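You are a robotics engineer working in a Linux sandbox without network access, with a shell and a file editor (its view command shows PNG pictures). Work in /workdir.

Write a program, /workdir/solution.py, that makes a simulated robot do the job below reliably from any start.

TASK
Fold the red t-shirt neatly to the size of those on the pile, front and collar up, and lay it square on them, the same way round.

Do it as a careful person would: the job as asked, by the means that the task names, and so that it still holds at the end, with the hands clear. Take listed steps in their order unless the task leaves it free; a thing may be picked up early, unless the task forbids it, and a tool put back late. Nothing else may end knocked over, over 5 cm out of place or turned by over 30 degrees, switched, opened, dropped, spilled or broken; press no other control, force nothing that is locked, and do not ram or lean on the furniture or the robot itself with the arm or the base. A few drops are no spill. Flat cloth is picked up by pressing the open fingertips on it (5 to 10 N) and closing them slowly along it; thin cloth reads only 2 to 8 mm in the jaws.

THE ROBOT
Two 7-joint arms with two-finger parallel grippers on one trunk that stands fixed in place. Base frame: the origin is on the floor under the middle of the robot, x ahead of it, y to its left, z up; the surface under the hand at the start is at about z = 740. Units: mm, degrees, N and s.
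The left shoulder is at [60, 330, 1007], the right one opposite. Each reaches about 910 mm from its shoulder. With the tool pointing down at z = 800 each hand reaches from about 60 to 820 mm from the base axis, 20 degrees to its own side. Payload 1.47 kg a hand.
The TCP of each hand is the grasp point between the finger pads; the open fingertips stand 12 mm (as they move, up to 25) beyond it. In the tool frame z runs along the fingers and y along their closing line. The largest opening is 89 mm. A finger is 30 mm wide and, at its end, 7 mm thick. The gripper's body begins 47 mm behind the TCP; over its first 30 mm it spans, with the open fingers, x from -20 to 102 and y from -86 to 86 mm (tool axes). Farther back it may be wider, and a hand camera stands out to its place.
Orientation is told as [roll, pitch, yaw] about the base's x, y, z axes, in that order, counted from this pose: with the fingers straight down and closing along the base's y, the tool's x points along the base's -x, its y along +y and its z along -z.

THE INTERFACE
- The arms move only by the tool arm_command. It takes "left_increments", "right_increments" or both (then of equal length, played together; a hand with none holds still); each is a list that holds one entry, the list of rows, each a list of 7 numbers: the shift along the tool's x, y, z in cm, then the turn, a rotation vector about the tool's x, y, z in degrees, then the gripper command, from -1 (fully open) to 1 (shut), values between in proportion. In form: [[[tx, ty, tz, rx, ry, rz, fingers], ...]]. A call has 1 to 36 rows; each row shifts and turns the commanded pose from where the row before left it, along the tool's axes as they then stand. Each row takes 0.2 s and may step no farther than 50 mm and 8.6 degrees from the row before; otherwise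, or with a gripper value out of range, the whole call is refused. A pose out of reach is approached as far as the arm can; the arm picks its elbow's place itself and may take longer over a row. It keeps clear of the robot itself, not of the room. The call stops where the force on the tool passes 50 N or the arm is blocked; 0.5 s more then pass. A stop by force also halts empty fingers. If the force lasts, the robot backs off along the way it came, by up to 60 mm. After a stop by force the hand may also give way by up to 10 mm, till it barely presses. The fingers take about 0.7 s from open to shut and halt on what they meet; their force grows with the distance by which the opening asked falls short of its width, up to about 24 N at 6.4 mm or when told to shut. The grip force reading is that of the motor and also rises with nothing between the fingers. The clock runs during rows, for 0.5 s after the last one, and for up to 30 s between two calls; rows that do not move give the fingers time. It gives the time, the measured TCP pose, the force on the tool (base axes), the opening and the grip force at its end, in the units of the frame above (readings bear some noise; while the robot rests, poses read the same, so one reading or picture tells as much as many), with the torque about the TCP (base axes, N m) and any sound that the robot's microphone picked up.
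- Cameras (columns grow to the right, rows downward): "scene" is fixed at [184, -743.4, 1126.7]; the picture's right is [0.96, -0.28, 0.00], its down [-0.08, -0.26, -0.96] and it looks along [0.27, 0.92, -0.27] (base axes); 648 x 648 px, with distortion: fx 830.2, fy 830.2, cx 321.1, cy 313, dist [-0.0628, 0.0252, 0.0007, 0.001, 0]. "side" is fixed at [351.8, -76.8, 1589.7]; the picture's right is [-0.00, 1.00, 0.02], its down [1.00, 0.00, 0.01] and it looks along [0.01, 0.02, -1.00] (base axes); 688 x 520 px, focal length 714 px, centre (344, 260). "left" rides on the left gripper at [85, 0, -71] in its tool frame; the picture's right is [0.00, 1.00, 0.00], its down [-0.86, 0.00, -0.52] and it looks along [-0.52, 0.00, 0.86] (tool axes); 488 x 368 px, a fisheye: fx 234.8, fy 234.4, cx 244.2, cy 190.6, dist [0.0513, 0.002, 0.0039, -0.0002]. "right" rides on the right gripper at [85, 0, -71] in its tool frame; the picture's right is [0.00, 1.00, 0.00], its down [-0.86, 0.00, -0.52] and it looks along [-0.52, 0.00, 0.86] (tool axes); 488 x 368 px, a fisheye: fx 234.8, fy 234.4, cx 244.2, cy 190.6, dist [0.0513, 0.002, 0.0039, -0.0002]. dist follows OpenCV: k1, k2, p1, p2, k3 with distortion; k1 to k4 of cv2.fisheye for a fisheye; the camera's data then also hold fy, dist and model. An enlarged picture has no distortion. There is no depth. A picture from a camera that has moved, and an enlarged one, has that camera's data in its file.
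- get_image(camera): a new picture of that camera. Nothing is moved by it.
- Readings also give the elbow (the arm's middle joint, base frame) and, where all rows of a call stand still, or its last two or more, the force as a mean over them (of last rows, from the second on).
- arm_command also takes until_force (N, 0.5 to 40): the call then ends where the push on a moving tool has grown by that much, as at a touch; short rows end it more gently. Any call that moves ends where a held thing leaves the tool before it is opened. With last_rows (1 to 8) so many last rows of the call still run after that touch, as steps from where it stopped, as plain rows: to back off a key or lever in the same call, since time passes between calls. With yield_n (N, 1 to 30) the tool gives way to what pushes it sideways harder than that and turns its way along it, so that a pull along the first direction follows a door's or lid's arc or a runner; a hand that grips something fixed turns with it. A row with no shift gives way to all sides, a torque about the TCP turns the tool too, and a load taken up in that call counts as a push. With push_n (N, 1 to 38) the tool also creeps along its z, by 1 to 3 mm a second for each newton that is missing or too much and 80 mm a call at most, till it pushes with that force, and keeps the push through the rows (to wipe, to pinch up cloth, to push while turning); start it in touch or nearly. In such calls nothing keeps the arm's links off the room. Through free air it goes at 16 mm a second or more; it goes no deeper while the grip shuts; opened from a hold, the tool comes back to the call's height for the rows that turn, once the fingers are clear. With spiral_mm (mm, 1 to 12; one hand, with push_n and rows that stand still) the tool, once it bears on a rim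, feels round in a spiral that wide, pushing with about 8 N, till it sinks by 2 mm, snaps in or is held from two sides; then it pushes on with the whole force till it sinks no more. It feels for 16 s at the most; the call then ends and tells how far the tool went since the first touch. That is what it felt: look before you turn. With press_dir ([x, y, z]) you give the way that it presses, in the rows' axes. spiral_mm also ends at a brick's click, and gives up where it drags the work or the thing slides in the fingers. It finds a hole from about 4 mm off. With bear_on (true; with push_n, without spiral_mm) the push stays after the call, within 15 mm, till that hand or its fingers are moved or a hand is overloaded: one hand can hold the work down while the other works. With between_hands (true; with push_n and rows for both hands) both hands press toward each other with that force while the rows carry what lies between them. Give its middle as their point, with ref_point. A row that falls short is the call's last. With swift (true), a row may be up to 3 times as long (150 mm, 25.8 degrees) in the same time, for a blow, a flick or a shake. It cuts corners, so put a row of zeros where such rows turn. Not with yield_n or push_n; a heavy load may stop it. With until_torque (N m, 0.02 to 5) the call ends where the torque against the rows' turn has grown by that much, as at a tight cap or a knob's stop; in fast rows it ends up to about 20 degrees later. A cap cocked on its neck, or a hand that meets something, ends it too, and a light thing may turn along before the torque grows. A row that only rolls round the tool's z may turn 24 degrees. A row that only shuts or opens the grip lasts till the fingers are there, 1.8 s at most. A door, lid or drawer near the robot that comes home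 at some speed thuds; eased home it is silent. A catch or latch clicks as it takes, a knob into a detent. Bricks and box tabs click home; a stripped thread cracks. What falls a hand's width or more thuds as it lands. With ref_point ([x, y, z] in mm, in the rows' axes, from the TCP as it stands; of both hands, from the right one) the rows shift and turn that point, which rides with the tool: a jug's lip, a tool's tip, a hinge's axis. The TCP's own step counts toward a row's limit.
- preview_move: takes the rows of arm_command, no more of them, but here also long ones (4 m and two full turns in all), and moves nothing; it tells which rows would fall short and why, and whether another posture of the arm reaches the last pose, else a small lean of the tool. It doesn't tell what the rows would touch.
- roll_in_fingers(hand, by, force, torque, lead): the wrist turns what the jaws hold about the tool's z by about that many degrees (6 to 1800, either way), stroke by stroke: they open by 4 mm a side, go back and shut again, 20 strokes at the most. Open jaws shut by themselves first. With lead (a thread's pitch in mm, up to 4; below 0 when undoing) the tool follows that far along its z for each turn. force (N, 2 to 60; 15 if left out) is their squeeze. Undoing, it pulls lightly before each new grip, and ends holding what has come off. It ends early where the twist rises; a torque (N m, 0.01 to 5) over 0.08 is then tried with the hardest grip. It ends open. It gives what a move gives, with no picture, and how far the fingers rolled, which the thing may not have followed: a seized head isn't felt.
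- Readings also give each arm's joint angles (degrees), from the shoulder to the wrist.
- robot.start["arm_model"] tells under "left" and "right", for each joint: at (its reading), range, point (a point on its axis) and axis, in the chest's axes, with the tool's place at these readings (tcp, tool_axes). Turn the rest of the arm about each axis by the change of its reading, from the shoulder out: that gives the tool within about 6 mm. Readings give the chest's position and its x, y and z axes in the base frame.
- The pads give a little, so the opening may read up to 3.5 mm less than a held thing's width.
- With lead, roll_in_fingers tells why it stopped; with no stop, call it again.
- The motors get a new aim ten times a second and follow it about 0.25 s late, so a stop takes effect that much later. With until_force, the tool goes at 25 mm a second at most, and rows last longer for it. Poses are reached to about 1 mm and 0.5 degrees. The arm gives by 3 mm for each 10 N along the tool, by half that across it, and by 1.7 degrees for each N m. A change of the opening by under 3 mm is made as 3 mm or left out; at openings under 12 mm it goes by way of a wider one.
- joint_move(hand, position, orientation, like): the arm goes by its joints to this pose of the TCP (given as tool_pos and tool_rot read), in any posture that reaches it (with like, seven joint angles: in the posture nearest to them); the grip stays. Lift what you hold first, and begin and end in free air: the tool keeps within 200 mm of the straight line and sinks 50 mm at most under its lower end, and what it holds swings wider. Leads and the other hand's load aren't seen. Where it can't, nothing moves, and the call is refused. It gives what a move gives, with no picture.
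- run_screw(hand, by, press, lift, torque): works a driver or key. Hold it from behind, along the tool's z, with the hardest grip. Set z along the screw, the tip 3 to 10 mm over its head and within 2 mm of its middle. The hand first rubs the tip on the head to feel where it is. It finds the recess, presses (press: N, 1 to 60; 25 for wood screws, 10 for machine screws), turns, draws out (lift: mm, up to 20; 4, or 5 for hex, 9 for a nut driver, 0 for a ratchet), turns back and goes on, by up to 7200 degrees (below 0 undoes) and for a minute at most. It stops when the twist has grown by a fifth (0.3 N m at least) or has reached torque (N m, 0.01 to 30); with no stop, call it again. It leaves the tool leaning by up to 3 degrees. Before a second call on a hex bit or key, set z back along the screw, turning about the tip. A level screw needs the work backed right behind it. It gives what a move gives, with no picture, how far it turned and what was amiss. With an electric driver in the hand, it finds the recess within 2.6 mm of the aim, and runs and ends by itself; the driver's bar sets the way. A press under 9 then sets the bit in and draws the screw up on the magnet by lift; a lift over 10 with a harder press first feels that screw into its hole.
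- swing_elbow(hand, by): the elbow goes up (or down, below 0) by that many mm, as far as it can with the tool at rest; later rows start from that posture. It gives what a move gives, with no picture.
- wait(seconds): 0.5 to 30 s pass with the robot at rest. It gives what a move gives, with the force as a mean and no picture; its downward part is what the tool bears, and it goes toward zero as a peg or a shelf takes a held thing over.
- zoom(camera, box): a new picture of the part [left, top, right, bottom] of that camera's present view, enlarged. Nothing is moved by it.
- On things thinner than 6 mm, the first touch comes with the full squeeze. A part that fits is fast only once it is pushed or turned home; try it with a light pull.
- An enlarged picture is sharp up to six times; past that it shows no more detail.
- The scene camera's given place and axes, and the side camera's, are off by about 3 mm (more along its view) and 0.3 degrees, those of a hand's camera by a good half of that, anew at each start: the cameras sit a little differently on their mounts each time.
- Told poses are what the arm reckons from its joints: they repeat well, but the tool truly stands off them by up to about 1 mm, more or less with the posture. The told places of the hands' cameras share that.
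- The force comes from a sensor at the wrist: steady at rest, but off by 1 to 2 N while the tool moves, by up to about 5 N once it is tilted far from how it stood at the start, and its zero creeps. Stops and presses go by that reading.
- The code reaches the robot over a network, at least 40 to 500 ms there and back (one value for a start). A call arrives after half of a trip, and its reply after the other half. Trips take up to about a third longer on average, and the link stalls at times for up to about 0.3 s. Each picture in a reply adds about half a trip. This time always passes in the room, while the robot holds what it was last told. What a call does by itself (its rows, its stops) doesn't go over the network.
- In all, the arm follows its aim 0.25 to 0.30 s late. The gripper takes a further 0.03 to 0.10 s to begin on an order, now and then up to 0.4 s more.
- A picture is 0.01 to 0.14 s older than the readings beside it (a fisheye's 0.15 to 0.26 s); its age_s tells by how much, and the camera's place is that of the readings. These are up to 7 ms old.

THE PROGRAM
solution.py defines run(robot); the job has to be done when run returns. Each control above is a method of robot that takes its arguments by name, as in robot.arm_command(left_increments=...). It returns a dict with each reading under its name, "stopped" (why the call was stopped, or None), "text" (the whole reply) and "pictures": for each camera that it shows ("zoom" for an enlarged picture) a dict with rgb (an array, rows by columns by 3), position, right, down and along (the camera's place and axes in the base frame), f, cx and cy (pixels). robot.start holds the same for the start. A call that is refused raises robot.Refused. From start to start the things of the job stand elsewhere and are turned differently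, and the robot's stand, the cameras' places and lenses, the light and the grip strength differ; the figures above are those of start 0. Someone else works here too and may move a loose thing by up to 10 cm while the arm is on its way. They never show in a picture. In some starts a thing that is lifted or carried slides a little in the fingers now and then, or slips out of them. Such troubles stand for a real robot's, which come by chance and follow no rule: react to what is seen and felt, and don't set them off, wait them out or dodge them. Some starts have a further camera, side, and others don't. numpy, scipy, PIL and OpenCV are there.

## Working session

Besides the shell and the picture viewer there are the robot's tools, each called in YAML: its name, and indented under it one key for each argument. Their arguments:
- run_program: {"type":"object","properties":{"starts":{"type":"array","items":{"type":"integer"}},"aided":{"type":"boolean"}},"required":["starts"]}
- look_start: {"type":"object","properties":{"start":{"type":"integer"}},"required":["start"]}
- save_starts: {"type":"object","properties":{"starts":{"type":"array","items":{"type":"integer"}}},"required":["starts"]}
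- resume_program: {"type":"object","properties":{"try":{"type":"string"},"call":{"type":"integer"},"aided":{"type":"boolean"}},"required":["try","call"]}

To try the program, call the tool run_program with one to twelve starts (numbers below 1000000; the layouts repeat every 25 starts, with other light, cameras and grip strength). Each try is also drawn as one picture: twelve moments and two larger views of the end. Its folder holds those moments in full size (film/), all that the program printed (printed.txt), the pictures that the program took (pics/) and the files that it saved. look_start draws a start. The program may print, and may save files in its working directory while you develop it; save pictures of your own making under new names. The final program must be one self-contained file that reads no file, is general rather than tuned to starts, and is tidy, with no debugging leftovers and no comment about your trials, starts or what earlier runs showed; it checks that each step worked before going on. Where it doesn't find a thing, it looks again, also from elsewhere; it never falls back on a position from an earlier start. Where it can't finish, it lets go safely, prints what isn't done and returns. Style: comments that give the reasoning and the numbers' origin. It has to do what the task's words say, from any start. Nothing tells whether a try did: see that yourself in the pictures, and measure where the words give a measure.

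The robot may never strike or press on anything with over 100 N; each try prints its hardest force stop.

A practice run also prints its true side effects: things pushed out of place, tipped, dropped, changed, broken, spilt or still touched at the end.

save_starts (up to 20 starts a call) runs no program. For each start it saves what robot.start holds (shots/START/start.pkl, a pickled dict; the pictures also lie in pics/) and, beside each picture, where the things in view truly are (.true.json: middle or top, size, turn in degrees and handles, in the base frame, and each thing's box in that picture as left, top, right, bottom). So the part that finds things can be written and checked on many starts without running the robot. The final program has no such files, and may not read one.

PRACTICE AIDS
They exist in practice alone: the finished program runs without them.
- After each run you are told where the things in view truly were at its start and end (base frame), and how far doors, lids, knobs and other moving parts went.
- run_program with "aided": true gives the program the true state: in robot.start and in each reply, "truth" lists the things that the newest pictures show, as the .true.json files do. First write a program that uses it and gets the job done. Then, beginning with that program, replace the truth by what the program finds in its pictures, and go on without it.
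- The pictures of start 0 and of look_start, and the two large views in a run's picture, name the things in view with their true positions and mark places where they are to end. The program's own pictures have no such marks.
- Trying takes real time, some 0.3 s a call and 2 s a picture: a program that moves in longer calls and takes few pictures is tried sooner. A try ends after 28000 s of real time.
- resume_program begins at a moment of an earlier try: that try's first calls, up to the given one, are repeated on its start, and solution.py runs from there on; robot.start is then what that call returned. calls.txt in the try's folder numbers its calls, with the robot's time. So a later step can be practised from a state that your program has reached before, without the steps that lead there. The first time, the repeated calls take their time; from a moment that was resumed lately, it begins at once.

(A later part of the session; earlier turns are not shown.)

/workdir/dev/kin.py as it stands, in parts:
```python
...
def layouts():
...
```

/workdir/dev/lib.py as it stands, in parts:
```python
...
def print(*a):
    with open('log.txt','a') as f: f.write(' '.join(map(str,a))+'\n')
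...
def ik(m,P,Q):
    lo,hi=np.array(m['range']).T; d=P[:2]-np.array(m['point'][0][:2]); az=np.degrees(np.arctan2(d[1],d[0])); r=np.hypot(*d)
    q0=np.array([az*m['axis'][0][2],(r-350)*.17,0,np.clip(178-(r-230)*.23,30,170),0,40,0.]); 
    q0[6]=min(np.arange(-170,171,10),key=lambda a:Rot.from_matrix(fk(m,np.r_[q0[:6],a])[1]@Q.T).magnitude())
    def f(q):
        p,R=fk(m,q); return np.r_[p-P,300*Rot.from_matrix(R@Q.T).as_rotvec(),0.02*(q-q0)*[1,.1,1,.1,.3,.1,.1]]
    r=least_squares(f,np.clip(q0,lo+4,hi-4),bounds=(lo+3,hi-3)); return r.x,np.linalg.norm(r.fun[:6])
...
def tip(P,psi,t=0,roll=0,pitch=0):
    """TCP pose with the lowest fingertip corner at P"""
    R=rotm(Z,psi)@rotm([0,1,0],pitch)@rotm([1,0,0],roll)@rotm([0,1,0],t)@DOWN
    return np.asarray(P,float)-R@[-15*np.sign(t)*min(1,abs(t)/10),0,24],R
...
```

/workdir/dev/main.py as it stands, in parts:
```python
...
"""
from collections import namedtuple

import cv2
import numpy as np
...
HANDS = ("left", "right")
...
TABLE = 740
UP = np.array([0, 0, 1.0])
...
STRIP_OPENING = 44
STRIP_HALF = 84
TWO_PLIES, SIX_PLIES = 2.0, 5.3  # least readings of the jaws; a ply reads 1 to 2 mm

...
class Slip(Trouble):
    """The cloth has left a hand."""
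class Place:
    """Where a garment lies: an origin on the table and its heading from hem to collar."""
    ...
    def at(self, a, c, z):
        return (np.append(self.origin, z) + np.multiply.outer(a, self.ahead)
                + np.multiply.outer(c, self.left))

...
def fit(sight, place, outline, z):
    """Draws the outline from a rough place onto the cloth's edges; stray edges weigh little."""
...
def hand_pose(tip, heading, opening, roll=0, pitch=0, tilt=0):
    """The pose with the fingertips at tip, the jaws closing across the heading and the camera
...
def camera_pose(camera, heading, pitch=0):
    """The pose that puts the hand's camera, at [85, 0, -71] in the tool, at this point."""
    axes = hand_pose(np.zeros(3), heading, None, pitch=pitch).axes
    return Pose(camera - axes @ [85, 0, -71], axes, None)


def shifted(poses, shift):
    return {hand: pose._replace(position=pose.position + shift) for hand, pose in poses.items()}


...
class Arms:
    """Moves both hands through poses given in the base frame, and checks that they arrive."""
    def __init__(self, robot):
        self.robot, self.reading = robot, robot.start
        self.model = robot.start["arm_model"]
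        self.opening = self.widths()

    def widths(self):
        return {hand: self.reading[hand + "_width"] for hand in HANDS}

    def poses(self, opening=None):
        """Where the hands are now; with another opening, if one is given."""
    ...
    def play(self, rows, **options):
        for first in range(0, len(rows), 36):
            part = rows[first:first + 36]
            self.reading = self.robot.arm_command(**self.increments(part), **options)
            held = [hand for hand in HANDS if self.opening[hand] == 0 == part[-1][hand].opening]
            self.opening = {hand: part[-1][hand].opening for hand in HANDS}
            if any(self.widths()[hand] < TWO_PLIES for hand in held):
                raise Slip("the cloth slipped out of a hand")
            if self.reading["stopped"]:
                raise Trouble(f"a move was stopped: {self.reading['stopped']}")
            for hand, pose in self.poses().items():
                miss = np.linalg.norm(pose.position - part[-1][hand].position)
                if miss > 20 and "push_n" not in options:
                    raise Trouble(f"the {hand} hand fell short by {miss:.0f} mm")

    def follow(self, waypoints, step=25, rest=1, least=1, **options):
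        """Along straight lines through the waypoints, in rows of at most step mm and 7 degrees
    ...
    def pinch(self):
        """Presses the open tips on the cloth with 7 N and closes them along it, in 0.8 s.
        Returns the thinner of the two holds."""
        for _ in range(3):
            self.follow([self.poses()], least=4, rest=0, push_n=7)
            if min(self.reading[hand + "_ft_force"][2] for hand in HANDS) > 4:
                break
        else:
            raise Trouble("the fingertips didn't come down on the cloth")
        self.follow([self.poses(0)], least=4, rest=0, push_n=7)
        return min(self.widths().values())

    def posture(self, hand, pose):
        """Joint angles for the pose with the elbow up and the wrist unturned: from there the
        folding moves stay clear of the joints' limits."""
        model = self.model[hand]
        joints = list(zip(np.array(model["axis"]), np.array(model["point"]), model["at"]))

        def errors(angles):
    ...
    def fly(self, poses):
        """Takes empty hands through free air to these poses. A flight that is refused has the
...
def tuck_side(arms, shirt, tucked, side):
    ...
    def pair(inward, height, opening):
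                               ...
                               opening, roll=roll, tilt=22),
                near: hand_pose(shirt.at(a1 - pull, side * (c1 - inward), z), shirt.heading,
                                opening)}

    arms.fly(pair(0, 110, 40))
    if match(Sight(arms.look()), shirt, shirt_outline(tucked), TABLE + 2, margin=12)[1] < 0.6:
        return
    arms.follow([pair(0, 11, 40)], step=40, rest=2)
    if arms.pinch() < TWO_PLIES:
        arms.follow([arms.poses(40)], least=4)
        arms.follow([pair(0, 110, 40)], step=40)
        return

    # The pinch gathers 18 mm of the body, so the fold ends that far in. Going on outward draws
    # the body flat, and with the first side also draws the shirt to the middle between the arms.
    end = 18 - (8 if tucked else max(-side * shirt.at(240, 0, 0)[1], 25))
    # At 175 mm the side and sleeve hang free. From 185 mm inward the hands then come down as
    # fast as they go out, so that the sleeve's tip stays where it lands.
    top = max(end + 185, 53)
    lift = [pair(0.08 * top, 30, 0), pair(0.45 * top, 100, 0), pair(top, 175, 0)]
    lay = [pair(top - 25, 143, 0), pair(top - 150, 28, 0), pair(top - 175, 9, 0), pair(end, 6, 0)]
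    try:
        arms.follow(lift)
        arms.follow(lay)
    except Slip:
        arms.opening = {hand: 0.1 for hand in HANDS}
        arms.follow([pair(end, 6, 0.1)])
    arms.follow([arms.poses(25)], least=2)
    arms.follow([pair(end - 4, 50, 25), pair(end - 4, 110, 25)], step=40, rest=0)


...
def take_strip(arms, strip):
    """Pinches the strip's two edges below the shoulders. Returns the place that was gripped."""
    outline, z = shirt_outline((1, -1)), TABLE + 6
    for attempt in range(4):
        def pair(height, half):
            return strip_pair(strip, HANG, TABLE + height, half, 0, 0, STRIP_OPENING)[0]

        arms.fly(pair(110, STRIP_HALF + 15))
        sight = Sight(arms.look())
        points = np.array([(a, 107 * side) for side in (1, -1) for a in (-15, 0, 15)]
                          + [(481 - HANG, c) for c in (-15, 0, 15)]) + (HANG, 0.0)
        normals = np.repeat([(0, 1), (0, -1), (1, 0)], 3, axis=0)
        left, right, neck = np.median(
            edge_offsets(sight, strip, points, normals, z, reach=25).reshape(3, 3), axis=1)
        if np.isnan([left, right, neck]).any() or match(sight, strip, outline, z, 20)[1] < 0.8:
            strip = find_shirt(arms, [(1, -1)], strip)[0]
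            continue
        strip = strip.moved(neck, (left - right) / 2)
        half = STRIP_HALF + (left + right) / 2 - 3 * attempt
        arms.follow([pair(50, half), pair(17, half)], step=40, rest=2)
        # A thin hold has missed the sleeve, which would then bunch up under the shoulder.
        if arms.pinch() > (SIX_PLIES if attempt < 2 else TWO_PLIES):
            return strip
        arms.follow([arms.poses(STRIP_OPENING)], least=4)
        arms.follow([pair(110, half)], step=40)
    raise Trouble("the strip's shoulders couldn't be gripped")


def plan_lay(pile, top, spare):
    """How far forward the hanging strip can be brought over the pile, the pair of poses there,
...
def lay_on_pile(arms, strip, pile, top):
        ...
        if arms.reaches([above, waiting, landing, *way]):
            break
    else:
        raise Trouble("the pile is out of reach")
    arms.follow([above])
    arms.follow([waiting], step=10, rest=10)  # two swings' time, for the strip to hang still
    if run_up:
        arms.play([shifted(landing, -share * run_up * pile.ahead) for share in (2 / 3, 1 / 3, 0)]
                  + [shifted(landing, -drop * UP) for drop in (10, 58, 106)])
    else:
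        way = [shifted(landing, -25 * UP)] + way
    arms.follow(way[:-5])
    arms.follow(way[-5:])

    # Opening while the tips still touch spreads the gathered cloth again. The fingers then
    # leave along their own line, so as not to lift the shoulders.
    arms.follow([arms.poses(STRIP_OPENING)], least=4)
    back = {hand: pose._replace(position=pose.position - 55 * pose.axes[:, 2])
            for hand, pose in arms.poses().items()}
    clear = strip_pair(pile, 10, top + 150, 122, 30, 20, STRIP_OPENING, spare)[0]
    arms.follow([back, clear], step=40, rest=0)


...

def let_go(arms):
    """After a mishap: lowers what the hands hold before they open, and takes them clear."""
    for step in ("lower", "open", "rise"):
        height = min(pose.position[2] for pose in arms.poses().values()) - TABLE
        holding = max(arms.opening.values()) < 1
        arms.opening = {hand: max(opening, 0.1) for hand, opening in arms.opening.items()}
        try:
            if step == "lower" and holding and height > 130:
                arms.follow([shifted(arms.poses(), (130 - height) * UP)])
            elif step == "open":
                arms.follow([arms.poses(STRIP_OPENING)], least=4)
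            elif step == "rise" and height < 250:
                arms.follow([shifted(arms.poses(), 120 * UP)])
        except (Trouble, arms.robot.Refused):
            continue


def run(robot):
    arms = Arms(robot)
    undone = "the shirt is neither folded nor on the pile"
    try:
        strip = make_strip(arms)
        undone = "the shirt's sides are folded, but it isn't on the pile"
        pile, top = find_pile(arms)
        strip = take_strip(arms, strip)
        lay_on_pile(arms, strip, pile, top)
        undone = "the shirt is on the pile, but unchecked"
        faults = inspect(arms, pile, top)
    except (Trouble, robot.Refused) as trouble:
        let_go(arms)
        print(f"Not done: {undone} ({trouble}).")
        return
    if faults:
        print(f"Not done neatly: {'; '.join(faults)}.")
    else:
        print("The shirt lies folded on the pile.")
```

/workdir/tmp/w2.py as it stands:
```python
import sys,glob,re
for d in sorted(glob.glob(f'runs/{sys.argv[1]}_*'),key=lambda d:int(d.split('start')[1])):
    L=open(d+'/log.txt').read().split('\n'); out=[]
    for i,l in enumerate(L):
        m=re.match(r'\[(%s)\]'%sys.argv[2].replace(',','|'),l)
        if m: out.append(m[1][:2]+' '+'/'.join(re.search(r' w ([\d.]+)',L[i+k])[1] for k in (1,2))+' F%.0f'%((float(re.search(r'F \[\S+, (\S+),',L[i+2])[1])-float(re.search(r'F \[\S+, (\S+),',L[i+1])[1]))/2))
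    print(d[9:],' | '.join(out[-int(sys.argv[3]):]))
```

```bash
cd /workdir && python - <<'EOF'
import re
s=open('dev/main.py').read()
s=s.replace('''        self.opening = self.widths()

''','''        self.opening = self.widths()
        self.holding = set()

''')
s=s.replace('''            held = [hand for hand in HANDS if self.opening[hand] == 0 == part[-1][hand].opening]
            self.opening = {hand: part[-1][hand].opening for hand in HANDS}
            if any(self.widths()[hand] < TWO_PLIES for hand in held):
                raise Slip("the cloth slipped out of a hand")
''','''            self.opening = {hand: part[-1][hand].opening for hand in HANDS}
            lost = {hand for hand in self.holding if self.widths()[hand] < EMPTY}
            self.holding -= lost
            if lost:
                raise Slip("the cloth slipped out of a hand")
''')
s=s.replace('''        self.follow([self.poses(0)], least=4, rest=0, push_n=7)
        return min(self.widths().values())
''','''        self.follow([self.poses(0)], least=4, rest=0, push_n=7)
        self.holding = {hand for hand, width in self.widths().items() if width >= EMPTY}
        return min(self.widths().values())

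    def release(self, opening, rows=4):
        """Opens in place. While the tips touch, that spreads the gathered cloth out again."""
        self.holding = set()
        self.follow([self.poses(opening)], least=rows)
''')
s=s.replace("TWO_PLIES, SIX_PLIES = 2.0, 5.3  # least readings of the jaws; a ply reads 1 to 2 mm","# The shut jaws read under 1.6 mm when empty, 3 to 4 on the body alone and 6 to 8 on all layers.\nEMPTY, BODY_HOLD, FULL_HOLD = 1.6, 2.2, 5.3")
s=s.replace('''    if arms.pinch() < TWO_PLIES:
        arms.follow([arms.poses(40)], least=4)
''','''    if arms.pinch() < BODY_HOLD:
        arms.release(40)
''')
s=s.replace('''        arms.opening = {hand: 0.1 for hand in HANDS}
        arms.follow([pair(end, 6, 0.1)])
    arms.follow([arms.poses(25)], least=2)
''','''        arms.follow(lay[-1:])
    arms.release(25, rows=2)
''')
s=s.replace("(SIX_PLIES if attempt < 2 else TWO_PLIES)","(FULL_HOLD if attempt < 2 else BODY_HOLD)")
s=s.replace('''        arms.follow([arms.poses(STRIP_OPENING)], least=4)
        arms.follow([pair(110, half)], step=40)''','''        arms.release(STRIP_OPENING)
        arms.follow([pair(110, half)], step=40)''')
s=s.replace('''    # Opening while the tips still touch spreads the gathered cloth again. The fingers then
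    # leave along their own line, so as not to lift the shoulders.
    arms.follow([arms.poses(STRIP_OPENING)], least=4)
''','''    # The fingers leave along their own line, so as not to lift the shoulders.
    arms.release(STRIP_OPENING)
''')
s=s.replace('''                  + [shifted(landing, -drop * UP) for drop in (10, 58, 106)])''','''                  + [shifted(landing, -drop * UP) for drop in (10, 58, 106) if front + drop < 165])''')
a=s.index('def let_go'); b=s.index('def run(robot)')
s=s[:a]+'''def let_go(arms):
    """After a mishap: lowers what the hands hold before they open, and takes them clear."""
    def to_height(height):
        lowest = min(pose.position[2] for pose in arms.poses().values())
        arms.follow([shifted(arms.poses(), (TABLE + height - lowest) * UP)])

    steps = [lambda: to_height(130)] if arms.holding else []
    for step in steps + [lambda: arms.release(STRIP_OPENING), lambda: to_height(280)]:
        with suppress(Trouble, arms.robot.Refused):
            step()


'''+s[b:]
s=s.replace("from collections import namedtuple\n","from collections import namedtuple\nfrom contextlib import suppress\n")
open('dev/main.py','w').write(s)
EOF
cat > tmp/k6.py <<'EOF'
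import sys; sys.path.insert(0,'dev')
import main as M, numpy as np, kin, pickle, lib, time
class R: start=pickle.load(open('shots/0/start.pkl','rb'))
arms=M.Arms(R)
def rp(p,pl):
    d=p.axes[:,2]; return round(np.degrees(np.arcsin(abs(d@pl.left)))),round(np.degrees(np.arctan2(d@pl.ahead,-d[2])))
for i,(s,p) in enumerate(kin.layouts()):
    pl=M.Place(p[0]['centre'],p[0]['yaw']+90); t0=time.time(); f,l,w=M.plan_lay(pl,781,0)
    print(i,pl.origin,pl.heading,f,round(np.linalg.norm(l['left'].position-l['right'].position)),' '.join('%d/%d/%d'%(rp(x['left'],pl)[1],rp(x['left'],pl)[0],rp(x['right'],pl)[0]) for x in [l]+w),round(time.time()-t0,2))
for h,P in (('left',M.camera_pose(np.array([470,92,1170.]),-90)),('right',M.camera_pose(np.array([329,-378,1160.]),0,20)),('right',M.hand_pose(np.array([690,-120,850.]),5,40,tilt=22)),('left',M.hand_pose(np.array([240,-120,850.]),5,40))):
    t0=time.time(); print(P.position.round(),arms.posture(h,P).round(),lib.ik(arms.model[h],P.position,P.axes)[0].round(),round(time.time()-t0,2))
print(lib.tip([690,-120,850.],185,22,roll=30,pitch=10),M.hand_pose(np.array([690,-120,850.]),5,40,30,10,22))
EOF
python tmp/k6.py; python tmp/w2.py 018 pinch,lift,lay 40 | cut -c1-150; python tmp/w2.py 017 pinch,lift,lay 40 | cut -c1-150
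```

```text
0 [ 465. -513.] -7.0 9 132 66/56/50 24/56/50 10/36/36 12/30/30 20/26/26 36/22/20 40/30/20 40/36/20 0.1
1 [ 344. -378.] 0.0 124 95 50/50/50 42/50/50 22/50/50 10/36/36 10/34/30 20/34/26 32/34/22 32/26/20 34/26/20 0.01
2 [ 404. -424.] 2.0 124 95 50/50/50 42/50/50 22/50/50 10/36/36 10/32/30 18/30/26 30/30/20 34/20/20 36/20/20 0.01
3 [ 432. -365.] -11.0 124 95 50/50/50 42/50/50 22/50/50 10/36/36 12/30/30 20/26/26 32/20/22 36/20/20 36/20/20 0.01
4 [ 440. -375.] 12.0 124 95 50/50/50 42/50/50 22/50/50 10/36/36 12/30/30 20/28/26 32/28/20 36/20/20 36/20/20 0.01
5 [ 415. -363.] -4.0 124 95 50/50/50 42/50/50 22/50/50 10/36/36 12/30/30 20/26/26 36/20/22 36/20/20 36/20/20 0.01
6 [ 455. -434.] 0.0 119 97 66/60/50 42/50/50 22/50/50 10/36/36 12/30/30 20/26/26 36/20/20 36/20/20 36/20/20 0.01
7 [ 450. -340.] 9.0 124 95 50/50/50 42/50/50 22/50/50 10/36/36 12/30/30 20/26/26 36/20/20 36/20/20 36/20/20 0.01
8 [ 372. -420.] 9.0 124 95 50/50/50 42/50/50 22/50/50 2/50/36 4/48/30 12/44/26 28/46/20 28/34/20 26/28/20 0.01
9 [ 423. -411.] 1.0 124 95 50/50/50 42/50/50 22/50/50 10/36/36 12/30/30 20/26/26 34/26/20 36/20/20 36/20/20 0.01
10 [ 546. -434.] -15.0 24 131 68/50/50 26/56/50 10/36/36 12/30/30 20/26/26 36/20/20 38/22/20 42/24/20 0.08
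11 [ 432. -511.] 14.0 124 134 54/70/50 42/56/50 22/50/50 -6/36/36 -4/32/30 6/30/26 18/28/20 28/28/20 30/28/20 0.03
12 [ 426. -341.] -14.0 124 95 50/50/50 42/50/50 22/50/50 10/36/36 12/30/30 20/26/26 30/20/32 32/20/22 34/20/22 0.01
13 [ 521. -482.] 10.0 44 134 64/70/50 22/50/50 10/36/36 12/30/30 20/28/26 36/26/20 40/28/20 40/30/20 0.07
14 [ 544. -336.] 19.0 124 95 50/50/50 42/50/50 22/50/50 10/36/36 12/30/30 20/26/26 36/20/20 36/20/20 36/20/20 0.01
15 [ 433. -437.] 24.0 124 95 50/50/50 42/50/50 16/52/50 -10/30/36 -4/18/30 4/18/26 14/16/20 24/16/20 26/16/20 0.01
16 [ 423. -307.] 9.0 124 95 50/50/50 42/50/50 22/50/50 10/36/36 12/30/30 20/26/26 36/20/20 36/20/20 36/20/20 0.01
17 [ 392. -316.] 27.0 124 95 50/50/50 42/50/50 22/50/50 0/44/36 2/42/30 10/38/26 28/44/20 26/28/20 28/28/20 0.01
18 [ 414. -414.] -18.0 119 94 68/48/50 42/50/50 22/50/50 10/36/36 12/30/30 20/26/26 34/20/26 36/20/20 36/20/20 0.01
19 [ 344. -318.] 3.0 124 95 50/50/50 42/50/50 22/50/50 10/36/36 12/30/30 20/26/26 30/24/30 34/20/28 32/20/26 0.01
20 [ 375. -321.] -16.0 124 95 50/50/50 42/50/50 22/50/50 10/36/36 12/30/30 12/26/34 24/20/44 32/20/42 32/20/40 0.01
21 [ 374. -400.] -16.0 124 95 50/50/50 42/50/50 22/50/50 10/36/36 12/30/30 20/26/26 32/20/30 34/20/26 34/20/24 0.01
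22 [ 361. -476.] -4.0 124 97 60/62/50 42/50/50 22/50/50 4/42/36 4/38/30 14/38/26 26/38/20 28/26/20 30/26/20 0.01
23 [ 479. -378.] 14.0 124 95 50/50/50 42/50/50 22/50/50 10/36/36 12/30/30 20/26/26 34/20/20 36/20/20 36/20/20 0.01
24 [ 508. -425.] 4.0 124 132 66/58/50 42/50/50 22/50/50 10/36/36 12/30/30 20/26/26 36/20/20 36/20/20 36/20/20 0.02
[ 470.  177. 1099.] [ 20.  -8.  -0. 104.   0.  84. -70.] [ 20.  -8.   0. 104.   0.  84. -70.] 0.08
[ 273. -378. 1064.] [-14. -72.  -3. 154.   3.  79. -15.] [-14. -72.  -3. 154.   3.  79. -15.] 0.18
[ 695. -120.  878.] [ 19.  30.  -0.  98. -10.  30.  22.] [ 19.  30.  -0.  98. -10.  30.  22.] 0.16
[ 240. -120.  874.] [ 68.   9.  -0. 122.   0.  49.  73.] [ 68.   9.  -0. 122.   0.  49.  73.] 0.08
(array([ 689.43401566, -106.06052919,  874.62459777]), array([[ 0.83717831, -0.01101461,  0.54681912],
       [ 0.26126238, -0.87029713, -0.4175223 ],
       [ 0.48049396,  0.49240388, -0.72571618]])) Pose(position=array([ 689.43401566, -106.06052919,  874.62459777]), axes=array([[ 0.83717831, -0.01101461,  0.54681912],
       [ 0.26126238, -0.87029713, -0.4175223 ],
       [ 0.48049396,  0.49240388, -0.72571618]]), opening=40)
start0 pi 3.2/3.6 F-1 | li 3.2/3.6 F-1 | la 3.2/3.6 F-1 | pi 3.6/3.2 F-1 | li 3.6/3.2 F-0 | la 3.6/2.8 F-0 | pi 7.6/6.8 F5 | li 6.8/6.4 F-2 | la 4.4/4
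start1 pi 7.2/3.6 F-0 | li 3.6/3.2 F0 | la 3.6/3.2 F-0 | pi 3.2/3.6 F-1 | li 3.2/3.6 F-0 | la 3.2/3.6 F-0 | pi 7.6/6.8 F6 | li 6.5/6.1 F-1 | la 6.5/6.
start8 pi 3.5/3.5 F-1 | li 3.5/3.5 F-0 | la 3.5/3.5 F-1 | pi 3.5/3.5 F0 | li 3.5/3.5 F-1 | la 3.5/3.5 F-0 | pi 7.2/6.4 F6 | li 6.4/4.9 F-2 | la 6.1/4.
start10 pi 8.3/2.9 F-0 | li 3.6/2.9 F-0 | la 3.6/2.9 F0 | pi 3.1/3.6 F-0 | li 3.1/3.6 F-0 | la 3.1/3.6 F-0 | pi 7.3/6.8 F5 | li 6.8/5.2 F-0 | la 5.2/3
start11 pi 3.5/3.5 F1 | li 3.1/3.5 F0 | la 3.1/3.5 F0 | pi 7.0/2.7 F-0 | li 3.5/2.7 F-0 | la 3.5/2.3 F0 | pi 4.3/7.0 F5 | li 3.9/4.7 F0 | la 3.9/4.3 F
start13 pi 3.6/3.6 F0 | li 3.2/3.6 F0 | la 3.2/3.6 F0 | pi 3.6/2.8 F0 | li 3.6/2.8 F0 | la 3.6/2.8 F0 | pi 6.8/6.0 F4 | li 6.0/4.8 F0 | la 3.6/4.0 F3
start15 pi 3.6/3.2 F1 | li 3.6/3.2 F0 | la 3.6/2.9 F0 | pi 4.0/4.0 F0 | li 3.6/4.0 F0 | la 3.6/4.0 F0 | pi 6.5/6.8 F5 | li 6.1/4.4 F1 | la 5.1/4.0 F5
start20 pi 3.5/3.2 F1 | li 3.2/2.7 F1 | la 3.2/2.7 F-0 | pi 3.5/3.5 F-0 | li 3.5/3.5 F0 | la 3.5/3.5 F-0 | pi 8.1/5.9 F4 | li 6.8/4.1 F1 | la 6.8/4.1 
start22 pi 3.3/4.5 F0 | li 3.3/4.5 F0 | la 3.3/4.5 F0 | pi 3.6/3.3 F1 | li 3.6/2.7 F0 | la 3.6/2.7 F0 | pi 6.3/6.3 F5 | li 4.8/6.0 F0 | la 4.8/5.1 F5
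start25 pi 3.2/3.5 F0 | li 3.2/3.5 F-0 | la 3.2/3.5 F-0 | pi 3.5/2.9 F-1 | li 3.2/2.9 F-0 | la 3.5/2.9 F-1 | pi 6.7/6.4 F6 | li 6.4/5.2 F-1 | la 4.9/4
start35 pi 4.0/2.9 F-0 | li 4.0/2.9 F0 | la 4.0/2.9 F0 | pi 3.6/3.6 F0 | li 3.2/3.6 F0 | la 3.2/3.6 F-1 | pi 7.6/7.6 F7 | li 6.5/4.4 F0 | la 5.1/3.6 F
start38 pi 3.6/3.6 F0 | li 3.1/3.6 F0 | la 3.1/3.6 F0 | pi 3.6/2.7 F-0 | li 3.6/2.7 F0 | la 3.6/2.7 F-0 | pi 8.0/5.2 F4 | li 6.7/4.8 F0 | la 2.3/4.0 F
start0 pi 4.0/4.0 F-0 | li 3.6/4.0 F-1 | la 3.6/3.6 F-1 | pi 4.0/3.2 F-0 | li 4.0/2.8 F-0 | la 3.6/2.8 F-0 | pi 7.2/6.8 F6 | li 6.4/6.0 F-1 | la 6.8/5
start1 pi 8.0/3.6 F0 | li 3.6/3.2 F-0 | la 3.6/3.2 F-0 | pi 3.2/4.0 F-0 | li 3.2/4.0 F0 | la 3.2/3.6 F-0 | pi 6.8/7.6 F6 | li 6.1/4.8 F-1 | la 6.5/4.8
start6 pi 3.6/3.6 F-1 | li 3.6/3.6 F-0 | la 3.6/3.6 F-0 | pi 3.2/4.4 F-0 | li 3.2/4.4 F-0 | la 3.2/4.4 F-0 | pi 6.8/7.6 F7 | li 6.0/6.0 F0 | la 6.0/6.
start8 pi 4.1/3.2 F-1 | li 3.5/3.2 F-0 | la 3.5/3.2 F-0 | pi 3.2/3.5 F0 | li 3.2/3.5 F-1 | la 3.2/3.5 F0 | pi 7.2/6.7 F7 | li 6.4/6.4 F-2 | la 6.4/6.4
start10 pi 4.4/2.9 F1 | li 3.9/2.9 F-0 | la 4.4/2.9 F-0 | pi 3.1/3.6 F-0 | li 3.1/3.6 F-0 | la 3.1/3.6 F-0 | pi 6.5/7.3 F5 | li 5.2/5.2 F-0 | la 5.2/5
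start11 pi 3.9/3.5 F0 | li 3.5/3.5 F0 | la 3.5/3.5 F0 | pi 7.4/3.5 F0 | li 3.5/3.5 F-0 | la 3.5/3.5 F0 | pi 6.6/6.6 F5 | li 5.9/5.9 F0 | la 5.9/5.9 F3
start13 pi 3.6/7.6 F-1 | li 3.2/4.0 F0 | la 3.2/4.0 F-0 | pi 4.0/2.8 F0 | li 4.0/2.8 F0 | la 4.0/2.8 F-0 | pi 6.8/6.4 F6 | li 6.0/5.2 F-0 | la 6.4/5.2
start17 pi 3.5/3.1 F-0 | li 3.1/3.1 F-0 | la 3.1/3.1 F-0 | pi 3.1/3.5 F-1 | li 3.1/3.5 F0 | la 3.1/3.5 F-0 | pi 7.4/5.9 F4 | li 6.2/4.3 F-1 | la 6.2/4
start20 pi 3.5/3.2 F0 | li 3.2/3.2 F1 | la 3.2/2.7 F-0 | pi 3.2/3.5 F-0 | li 3.2/3.5 F0 | la 3.2/3.5 F-0 | pi 6.8/6.5 F5 | li 6.5/4.9 F1 | la 5.9/4.9 
start21 pi 3.6/3.1 F1 | li 3.6/2.9 F0 | la 3.6/2.9 F-0 | pi 3.1/3.6 F-1 | li 3.1/3.6 F0 | la 3.1/3.6 F-0 | pi 7.6/7.6 F7 | li 6.8/6.0 F0 | la 6.8/6.0 
start22 pi 3.3/3.9 F-1 | li 3.3/3.9 F0 | la 3.3/3.9 F-0 | pi 3.9/3.3 F0 | li 3.9/2.7 F0 | la 3.9/2.7 F0 | pi 6.9/7.2 F6 | li 6.0/6.0 F0 | la 6.0/6.3 F
start24 pi 4.5/2.7 F0 | li 4.5/2.7 F0 | la 4.5/2.7 F0 | pi 6.0/3.6 F0 | li 3.3/3.6 F0 | la 3.3/3.6 F-0 | pi 6.9/6.3 F5 | li 6.3/5.1 F0 | la 6.3/5.1 F4
```

```bash
cd /workdir && cat > dev/hook.py <<'EOF'


# ======================================================================= development hook
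import pickle, time
def log(*a):
    with open('log.txt','a') as f: f.write(' '.join(map(str,a))+'\n')
def r1(x): return np.round(np.array(x,float),1).tolist()
class Proxy:
    def __init__(s,robot):
        s.r=robot; s.start=robot.start; s.Refused=robot.Refused; s.truth=robot.start.get('truth'); s.n=0; s.t0=time.time(); s.k=0; s.known={}; s.note(s.truth)
    def note(s,t):
        if t is None: return
        s.truth=t['things'] if isinstance(t,dict) else t
        for x in s.truth:
            if x['name']=='red t-shirt': s.known['shirt']=x
            elif x['centre'][2]>762: s.known['pile']=x
    def __getattr__(s,name):
        def call(**kw):
            s.n+=1
            try: o=getattr(s.r,name)(**kw)
            except s.Refused as ex: log(s.n,name,'REFUSED',ex); raise
            s.note(o.get('truth'))
            if name=='preview_move': log(s.n,'preview',o['text'][:300].replace('\n',' | '))
            elif name=='get_image': s.pic=o['pictures'][kw['camera']]; log(s.n,'image',kw['camera'])
            else: log(s.n,name[:5],len(kw['left_increments'][0]) if 'left_increments' in kw else kw.get('hand'),'push' if 'push_n' in kw else '',f"t={o['time_s']} real={time.time()-s.t0:.0f}",o['stopped'] or '',*[f"| {o[h+'_tool_pos']} w={o[h+'_width']} F={o[h+'_ft_force']}" for h in HANDS],'' if name!='arm_command' or 'row ' not in o['text'] else [l[:200] for l in o['text'].split('\n') if 'row ' in l])
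            return o
        return call
    def snap(s,tag,cams):
        pics={c:s.get_image(camera=c)['pictures'][c] for c in cams}; s.k+=1
        pickle.dump(dict(pics=pics,truth=s.truth),open(f'snap_{s.k:02d}_{tag}.pkl','wb'))
def own(pl,p): d=np.array(p[:2])-pl.origin; return r1([d@pl.ahead[:2],d@pl.left[:2]])
def truth_in(pl):
    t=P.known.get('shirt')
    return t and dict(hem=[own(pl,c) for c in t['own_corners'][:2]],neck=own(pl,t['neck']))
def wrap(name,after=None,before=None):
    f=globals()[name]
    def g(*a,**k):
        if before: before(*a,**k)
        out=f(*a,**k)
        if after: after(out,*a,**k)
        return out
    globals()[name]=g
def after_match(out,sight,place,outline,z,margin):
    log('  MATCH',len(outline),margin,r1(np.array(out)*100))
    if margin==12: p=fit(sight,place,outline,z); log('  REFIT',own(place,p.origin),r1(p.heading-place.heading),truth_in(p))
def after_pile(out,arms):
    t=P.known.get('pile'); P.pile=out
    log('PILE',*out[0].origin,out[0].heading,out[1],t and (own(Place(t['centre'],t['yaw']+90),out[0].origin),r1(out[0].heading-t['yaw']-90)))
wrap('match',after_match)
wrap('find_shirt',lambda out,*a:log('SHIRT',r1(out[0].origin),r1(out[0].heading),out[1],truth_in(out[0])))
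wrap('find_pile',after_pile)
wrap('take_strip',lambda out,*a:log('STRIP',r1(out.origin),r1(out.heading),truth_in(out),'HOLD',a[0].widths()))
wrap('plan_lay',lambda out,*a:log('PLAN',a[2],out[0]))
wrap('print_middle',lambda out,*a:log('  PRINT',out is not None and r1(out)))
wrap('inspect',lambda out,arms,pile,top:log('END',out,truth_in(pile)))
wrap('let_go',before=lambda *a:log('LETGO'))
_run=run
def run(robot):
    global P
    P=Proxy(robot); rng=np.random.default_rng(int(abs(np.array(robot.start['pictures']['scene']['position'])).sum()*10))
    v=variant(rng,robot); log('VARIANT',v); globals().update({k:x for k,x in v.items() if k.isupper()})
    _run(P)
    if hasattr(P,'pile'):
        pile=P.pile[0]; arms=Arms(P); arms.reading=P.wait(seconds=.5); P.snap('d',('right',))
        with suppress(Exception):
            arms.fly({'left':hand_pose(pile.at(0,210,840),pile.heading-85,40,tilt=78)}); P.snap('e',('left',))
EOF
cat > dev/v20.py <<'EOF'
def variant(rng,robot):
    return [dict(STRIP_HALF=84,STRIP_OPENING=44),dict(STRIP_HALF=81,STRIP_OPENING=50)][rng.integers(2)]
EOF
cat dev/main.py dev/hook.py dev/v20.py > solution.py && python -c "import solution"
```

```text
(no output)
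```

run_program:
  starts: [1000,2001,3002,4006,5008,6010,7011,8013,9015,10020,20022,30024]
  aided: true

```text
start 1000: the program ran to its end; ended at 138 s after 66 calls; force stops 0; side effects: none; picture: runs/020_start1000/film.png
truly, at the start (base frame, mm): red t-shirt middle [487.0, -90.0, 742.0], its own corners (two of the hem, then the upper outer ends) [[227.0, 92.0, 742.0], [227.0, -272.0, 743.0], [614.0, -364.0, 743.0], [614.0, 185.0, 743.0]], the middle of its top edge [711.0, -90.0, 742.0], 100% lying open; folded red t-shirt middle [465.0, -513.0, 771.0], turned -97.0 degrees; folded red t-shirt middle [474.0, -516.0, 750.0], turned -100.0 degrees
truly, at the end (base frame, mm): red t-shirt middle [453.0, -509.0, 795.0], its own corners (two of the hem, then the upper outer ends) [[566.0, -458.0, 791.0], [536.0, -564.0, 783.0], [421.0, -564.0, 790.0], [459.0, -442.0, 790.0]], the middle of its top edge [574.0, -537.0, 783.0], 28% lying open; folded red t-shirt middle [465.0, -513.0, 771.0], turned -97.0 degrees; folded red t-shirt middle [474.0, -516.0, 750.0], turned -100.0 degrees
The shirt lies folded on the pile.

start 2001: the program ran to its end; ended at 153 s after 65 calls; force stops 0; side effects: none; picture: runs/020_start2001/film.png
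truly, at the start (base frame, mm): red t-shirt middle [492.0, 83.0, 742.0], its own corners (two of the hem, then the upper outer ends) [[214.0, 236.0, 742.0], [254.0, -127.0, 743.0], [648.0, -176.0, 743.0], [588.0, 370.0, 743.0]], the middle of its top edge [715.0, 108.0, 742.0], 100% lying open; folded red t-shirt middle [344.0, -378.0, 771.0], turned -90.0 degrees; folded red t-shirt middle [353.0, -374.0, 750.0], turned -93.0 degrees
truly, at the end (base frame, mm): red t-shirt middle [328.0, -375.0, 796.0], its own corners (two of the hem, then the upper outer ends) [[436.0, -321.0, 789.0], [429.0, -427.0, 790.0], [324.0, -427.0, 790.0], [317.0, -309.0, 790.0]], the middle of its top edge [455.0, -371.0, 783.0], 29% lying open; folded red t-shirt middle [344.0, -378.0, 771.0], turned -90.0 degrees; folded red t-shirt middle [353.0, -374.0, 750.0], turned -93.0 degrees
The shirt lies folded on the pile.

start 3002: the program ran to its end; ended at 168 s after 65 calls; force stops 0; side effects: none; picture: runs/020_start3002/film.png
truly, at the start (base frame, mm): red t-shirt middle [464.0, 27.0, 742.0], its own corners (two of the hem, then the upper outer ends) [[210.0, 218.0, 742.0], [199.0, -147.0, 743.0], [582.0, -252.0, 743.0], [600.0, 297.0, 743.0]], the middle of its top edge [688.0, 20.0, 742.0], 100% lying open; folded red t-shirt middle [404.0, -424.0, 771.0], turned -88.0 degrees; folded red t-shirt middle [413.0, -420.0, 750.0], turned -91.0 degrees
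truly, at the end (base frame, mm): red t-shirt middle [389.0, -422.0, 796.0], its own corners (two of the hem, then the upper outer ends) [[489.0, -362.0, 795.0], [486.0, -460.0, 794.0], [383.0, -494.0, 790.0], [379.0, -363.0, 791.0]], the middle of its top edge [515.0, -412.0, 783.0], 29% lying open; folded red t-shirt middle [404.0, -424.0, 771.0], turned -88.0 degrees; folded red t-shirt middle [413.0, -420.0, 750.0], turned -91.0 degrees
The shirt lies folded on the pile.

start 4006: the program ran to its end; ended at 161 s after 65 calls; force stops 0; side effects: none; picture: runs/020_start4006/film.png
truly, at the start (base frame, mm): red t-shirt middle [465.0, 47.0, 742.0], its own corners (two of the hem, then the upper outer ends) [[203.0, 226.0, 742.0], [208.0, -139.0, 743.0], [596.0, -225.0, 743.0], [588.0, 324.0, 742.0]], the middle of its top edge [689.0, 51.0, 742.0], 100% lying open; folded red t-shirt middle [455.0, -434.0, 771.0], turned -90.0 degrees; folded red t-shirt middle [464.0, -430.0, 750.0], turned -92.0 degrees
truly, at the end (base frame, mm): red t-shirt middle [439.0, -429.0, 796.0], its own corners (two of the hem, then the upper outer ends) [[547.0, -370.0, 786.0], [541.0, -478.0, 789.0], [426.0, -493.0, 790.0], [409.0, -364.0, 792.0]], the middle of its top edge [568.0, -426.0, 783.0], 29% lying open; folded red t-shirt middle [455.0, -434.0, 771.0], turned -90.0 degrees; folded red t-shirt middle [464.0, -430.0, 750.0], turned -92.0 degrees
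The shirt lies folded on the pile.

start 5008: the program ran to its end; ended at 131 s after 65 calls; force stops 0; side effects: none; picture: runs/020_start5008/film.png
truly, at the start (base frame, mm): red t-shirt middle [529.0, 61.0, 742.0], its own corners (two of the hem, then the upper outer ends) [[251.0, 214.0, 742.0], [291.0, -149.0, 743.0], [685.0, -198.0, 743.0], [625.0, 348.0, 742.0]], the middle of its top edge [752.0, 86.0, 742.0], 100% lying open; folded red t-shirt middle [372.0, -420.0, 771.0], turned -81.0 degrees; folded red t-shirt middle [384.0, -409.0, 750.0], turned -84.0 degrees
truly, at the end (base frame, mm): red t-shirt middle [354.0, -415.0, 794.0], its own corners (two of the hem, then the upper outer ends) [[443.0, -338.0, 789.0], [458.0, -443.0, 789.0], [343.0, -466.0, 790.0], [336.0, -359.0, 790.0]], the middle of its top edge [484.0, -395.0, 783.0], 30% lying open; folded red t-shirt middle [372.0, -420.0, 771.0], turned -81.0 degrees; folded red t-shirt middle [384.0, -409.0, 750.0], turned -84.0 degrees
The shirt lies folded on the pile.

start 6010: the program ran to its end; ended at 142 s after 66 calls; force stops 0; side effects: none; picture: runs/020_start6010/film.png
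truly, at the start (base frame, mm): red t-shirt middle [498.0, 42.0, 742.0], its own corners (two of the hem, then the upper outer ends) [[244.0, 233.0, 742.0], [233.0, -132.0, 743.0], [616.0, -236.0, 743.0], [634.0, 312.0, 743.0]], the middle of its top edge [722.0, 35.0, 742.0], 100% lying open; folded red t-shirt middle [546.0, -434.0, 771.0], turned -105.0 degrees; folded red t-shirt middle [556.0, -436.0, 750.0], turned -107.0 degrees
truly, at the end (base frame, mm): red t-shirt middle [541.0, -426.0, 795.0], its own corners (two of the hem, then the upper outer ends) [[661.0, -364.0, 788.0], [616.0, -479.0, 784.0], [508.0, -486.0, 790.0], [553.0, -378.0, 787.0]], the middle of its top edge [656.0, -463.0, 783.0], 30% lying open; folded red t-shirt middle [546.0, -434.0, 771.0], turned -105.0 degrees; folded red t-shirt middle [556.0, -436.0, 750.0], turned -107.0 degrees
The shirt lies folded on the pile.

start 7011: the program ran to its end; ended at 148 s after 65 calls; force stops 0; side effects: none; picture: runs/020_start7011/film.png
truly, at the start (base frame, mm): red t-shirt middle [484.0, -63.0, 742.0], its own corners (two of the hem, then the upper outer ends) [[222.0, 117.0, 742.0], [226.0, -248.0, 743.0], [614.0, -336.0, 743.0], [608.0, 213.0, 743.0]], the middle of its top edge [708.0, -60.0, 742.0], 100% lying open; folded red t-shirt middle [432.0, -511.0, 771.0], turned -76.0 degrees; folded red t-shirt middle [442.0, -498.0, 750.0], turned -79.0 degrees
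truly, at the end (base frame, mm): red t-shirt middle [423.0, -514.0, 795.0], its own corners (two of the hem, then the upper outer ends) [[518.0, -445.0, 789.0], [542.0, -534.0, 789.0], [393.0, -564.0, 790.0], [380.0, -472.0, 790.0]], the middle of its top edge [538.0, -474.0, 783.0], 28% lying open; folded red t-shirt middle [432.0, -511.0, 771.0], turned -76.0 degrees; folded red t-shirt middle [442.0, -498.0, 750.0], turned -79.0 degrees
The shirt lies folded on the pile.

start 8013: the program ran to its end; ended at 150 s after 66 calls; force stops 0; side effects: none; picture: runs/020_start8013/film.png
truly, at the start (base frame, mm): red t-shirt middle [482.0, -8.0, 742.0], its own corners (two of the hem, then the upper outer ends) [[217.0, 167.0, 742.0], [228.0, -198.0, 743.0], [618.0, -278.0, 743.0], [600.0, 271.0, 743.0]], the middle of its top edge [706.0, 0.0, 742.0], 100% lying open; folded red t-shirt middle [521.0, -482.0, 771.0], turned -80.0 degrees; folded red t-shirt middle [533.0, -470.0, 750.0], turned -83.0 degrees
truly, at the end (base frame, mm): red t-shirt middle [512.0, -488.0, 797.0], its own corners (two of the hem, then the upper outer ends) [[598.0, -412.0, 790.0], [607.0, -507.0, 791.0], [506.0, -554.0, 791.0], [495.0, -427.0, 790.0]], the middle of its top edge [633.0, -470.0, 783.0], 29% lying open; folded red t-shirt middle [521.0, -482.0, 771.0], turned -80.0 degrees; folded red t-shirt middle [533.0, -470.0, 750.0], turned -83.0 degrees
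The shirt lies folded on the pile.

start 9015: the program ran to its end; ended at 131 s after 66 calls; force stops 0; side effects: none; picture: runs/020_start9015/film.png
truly, at the start (base frame, mm): red t-shirt middle [504.0, 41.0, 742.0], its own corners (two of the hem, then the upper outer ends) [[240.0, 217.0, 742.0], [249.0, -147.0, 743.0], [638.0, -230.0, 743.0], [624.0, 319.0, 743.0]], the middle of its top edge [728.0, 47.0, 742.0], 100% lying open; folded red t-shirt middle [433.0, -437.0, 771.0], turned -66.0 degrees; folded red t-shirt middle [441.0, -428.0, 750.0], turned -69.0 degrees
truly, at the end (base frame, mm): red t-shirt middle [407.0, -427.0, 798.0], its own corners (two of the hem, then the upper outer ends) [[493.0, -357.0, 791.0], [544.0, -477.0, 785.0], [389.0, -512.0, 786.0], [397.0, -426.0, 790.0]], the middle of its top edge [514.0, -387.0, 787.0], 27% lying open; folded red t-shirt middle [433.0, -437.0, 771.0], turned -66.0 degrees; folded red t-shirt middle [441.0, -428.0, 750.0], turned -69.0 degrees
The shirt lies folded on the pile.

start 10020: the program ran to its end; ended at 127 s after 64 calls; force stops 0; side effects: none; picture: runs/020_start10020/film.png
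truly, at the start (base frame, mm): red t-shirt middle [497.0, 132.0, 742.0], its own corners (two of the hem, then the upper outer ends) [[239.0, 317.0, 742.0], [236.0, -48.0, 743.0], [621.0, -144.0, 743.0], [626.0, 405.0, 743.0]], the middle of its top edge [721.0, 130.0, 742.0], 100% lying open; folded red t-shirt middle [375.0, -321.0, 771.0], turned -106.0 degrees; folded red t-shirt middle [385.0, -321.0, 750.0], turned -109.0 degrees
truly, at the end (base frame, mm): red t-shirt middle [361.0, -312.0, 796.0], its own corners (two of the hem, then the upper outer ends) [[470.0, -292.0, 790.0], [441.0, -384.0, 795.0], [328.0, -355.0, 790.0], [367.0, -254.0, 790.0]], the middle of its top edge [486.0, -335.0, 783.0], 30% lying open; folded red t-shirt middle [375.0, -321.0, 771.0], turned -106.0 degrees; folded red t-shirt middle [385.0, -321.0, 750.0], turned -109.0 degrees
The shirt lies folded on the pile.

start 20022: the program ran to its end; ended at 145 s after 65 calls; force stops 0; side effects: none; picture: runs/020_start20022/film.png
truly, at the start (base frame, mm): red t-shirt middle [470.0, -11.0, 742.0], its own corners (two of the hem, then the upper outer ends) [[212.0, 174.0, 742.0], [209.0, -191.0, 743.0], [595.0, -286.0, 743.0], [599.0, 262.0, 743.0]], the middle of its top edge [694.0, -13.0, 742.0], 100% lying open; folded red t-shirt middle [361.0, -476.0, 771.0], turned -94.0 degrees; folded red t-shirt middle [371.0, -477.0, 750.0], turned -97.0 degrees
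truly, at the end (base frame, mm): red t-shirt middle [350.0, -475.0, 796.0], its own corners (two of the hem, then the upper outer ends) [[458.0, -430.0, 787.0], [452.0, -525.0, 787.0], [326.0, -489.0, 794.0], [345.0, -419.0, 790.0]], the middle of its top edge [474.0, -476.0, 783.0], 28% lying open; folded red t-shirt middle [361.0, -476.0, 771.0], turned -94.0 degrees; folded red t-shirt middle [371.0, -477.0, 750.0], turned -97.0 degrees
The shirt lies folded on the pile.

start 30024: the program ran to its end; ended at 122 s after 65 calls; force stops 0; side effects: none; picture: runs/020_start30024/film.png
truly, at the start (base frame, mm): red t-shirt middle [496.0, 65.0, 742.0], its own corners (two of the hem, then the upper outer ends) [[221.0, 223.0, 742.0], [254.0, -140.0, 743.0], [647.0, -197.0, 743.0], [598.0, 350.0, 743.0]], the middle of its top edge [719.0, 85.0, 742.0], 100% lying open; folded red t-shirt middle [508.0, -425.0, 771.0], turned -86.0 degrees; folded red t-shirt middle [519.0, -418.0, 750.0], turned -89.0 degrees
truly, at the end (base frame, mm): red t-shirt middle [497.0, -420.0, 795.0], its own corners (two of the hem, then the upper outer ends) [[602.0, -359.0, 795.0], [604.0, -465.0, 791.0], [479.0, -477.0, 790.0], [468.0, -359.0, 790.0]], the middle of its top edge [617.0, -410.0, 783.0], 29% lying open; folded red t-shirt middle [508.0, -425.0, 771.0], turned -86.0 degrees; folded red t-shirt middle [519.0, -418.0, 750.0], turned -89.0 degrees
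The shirt lies folded on the pile.
```

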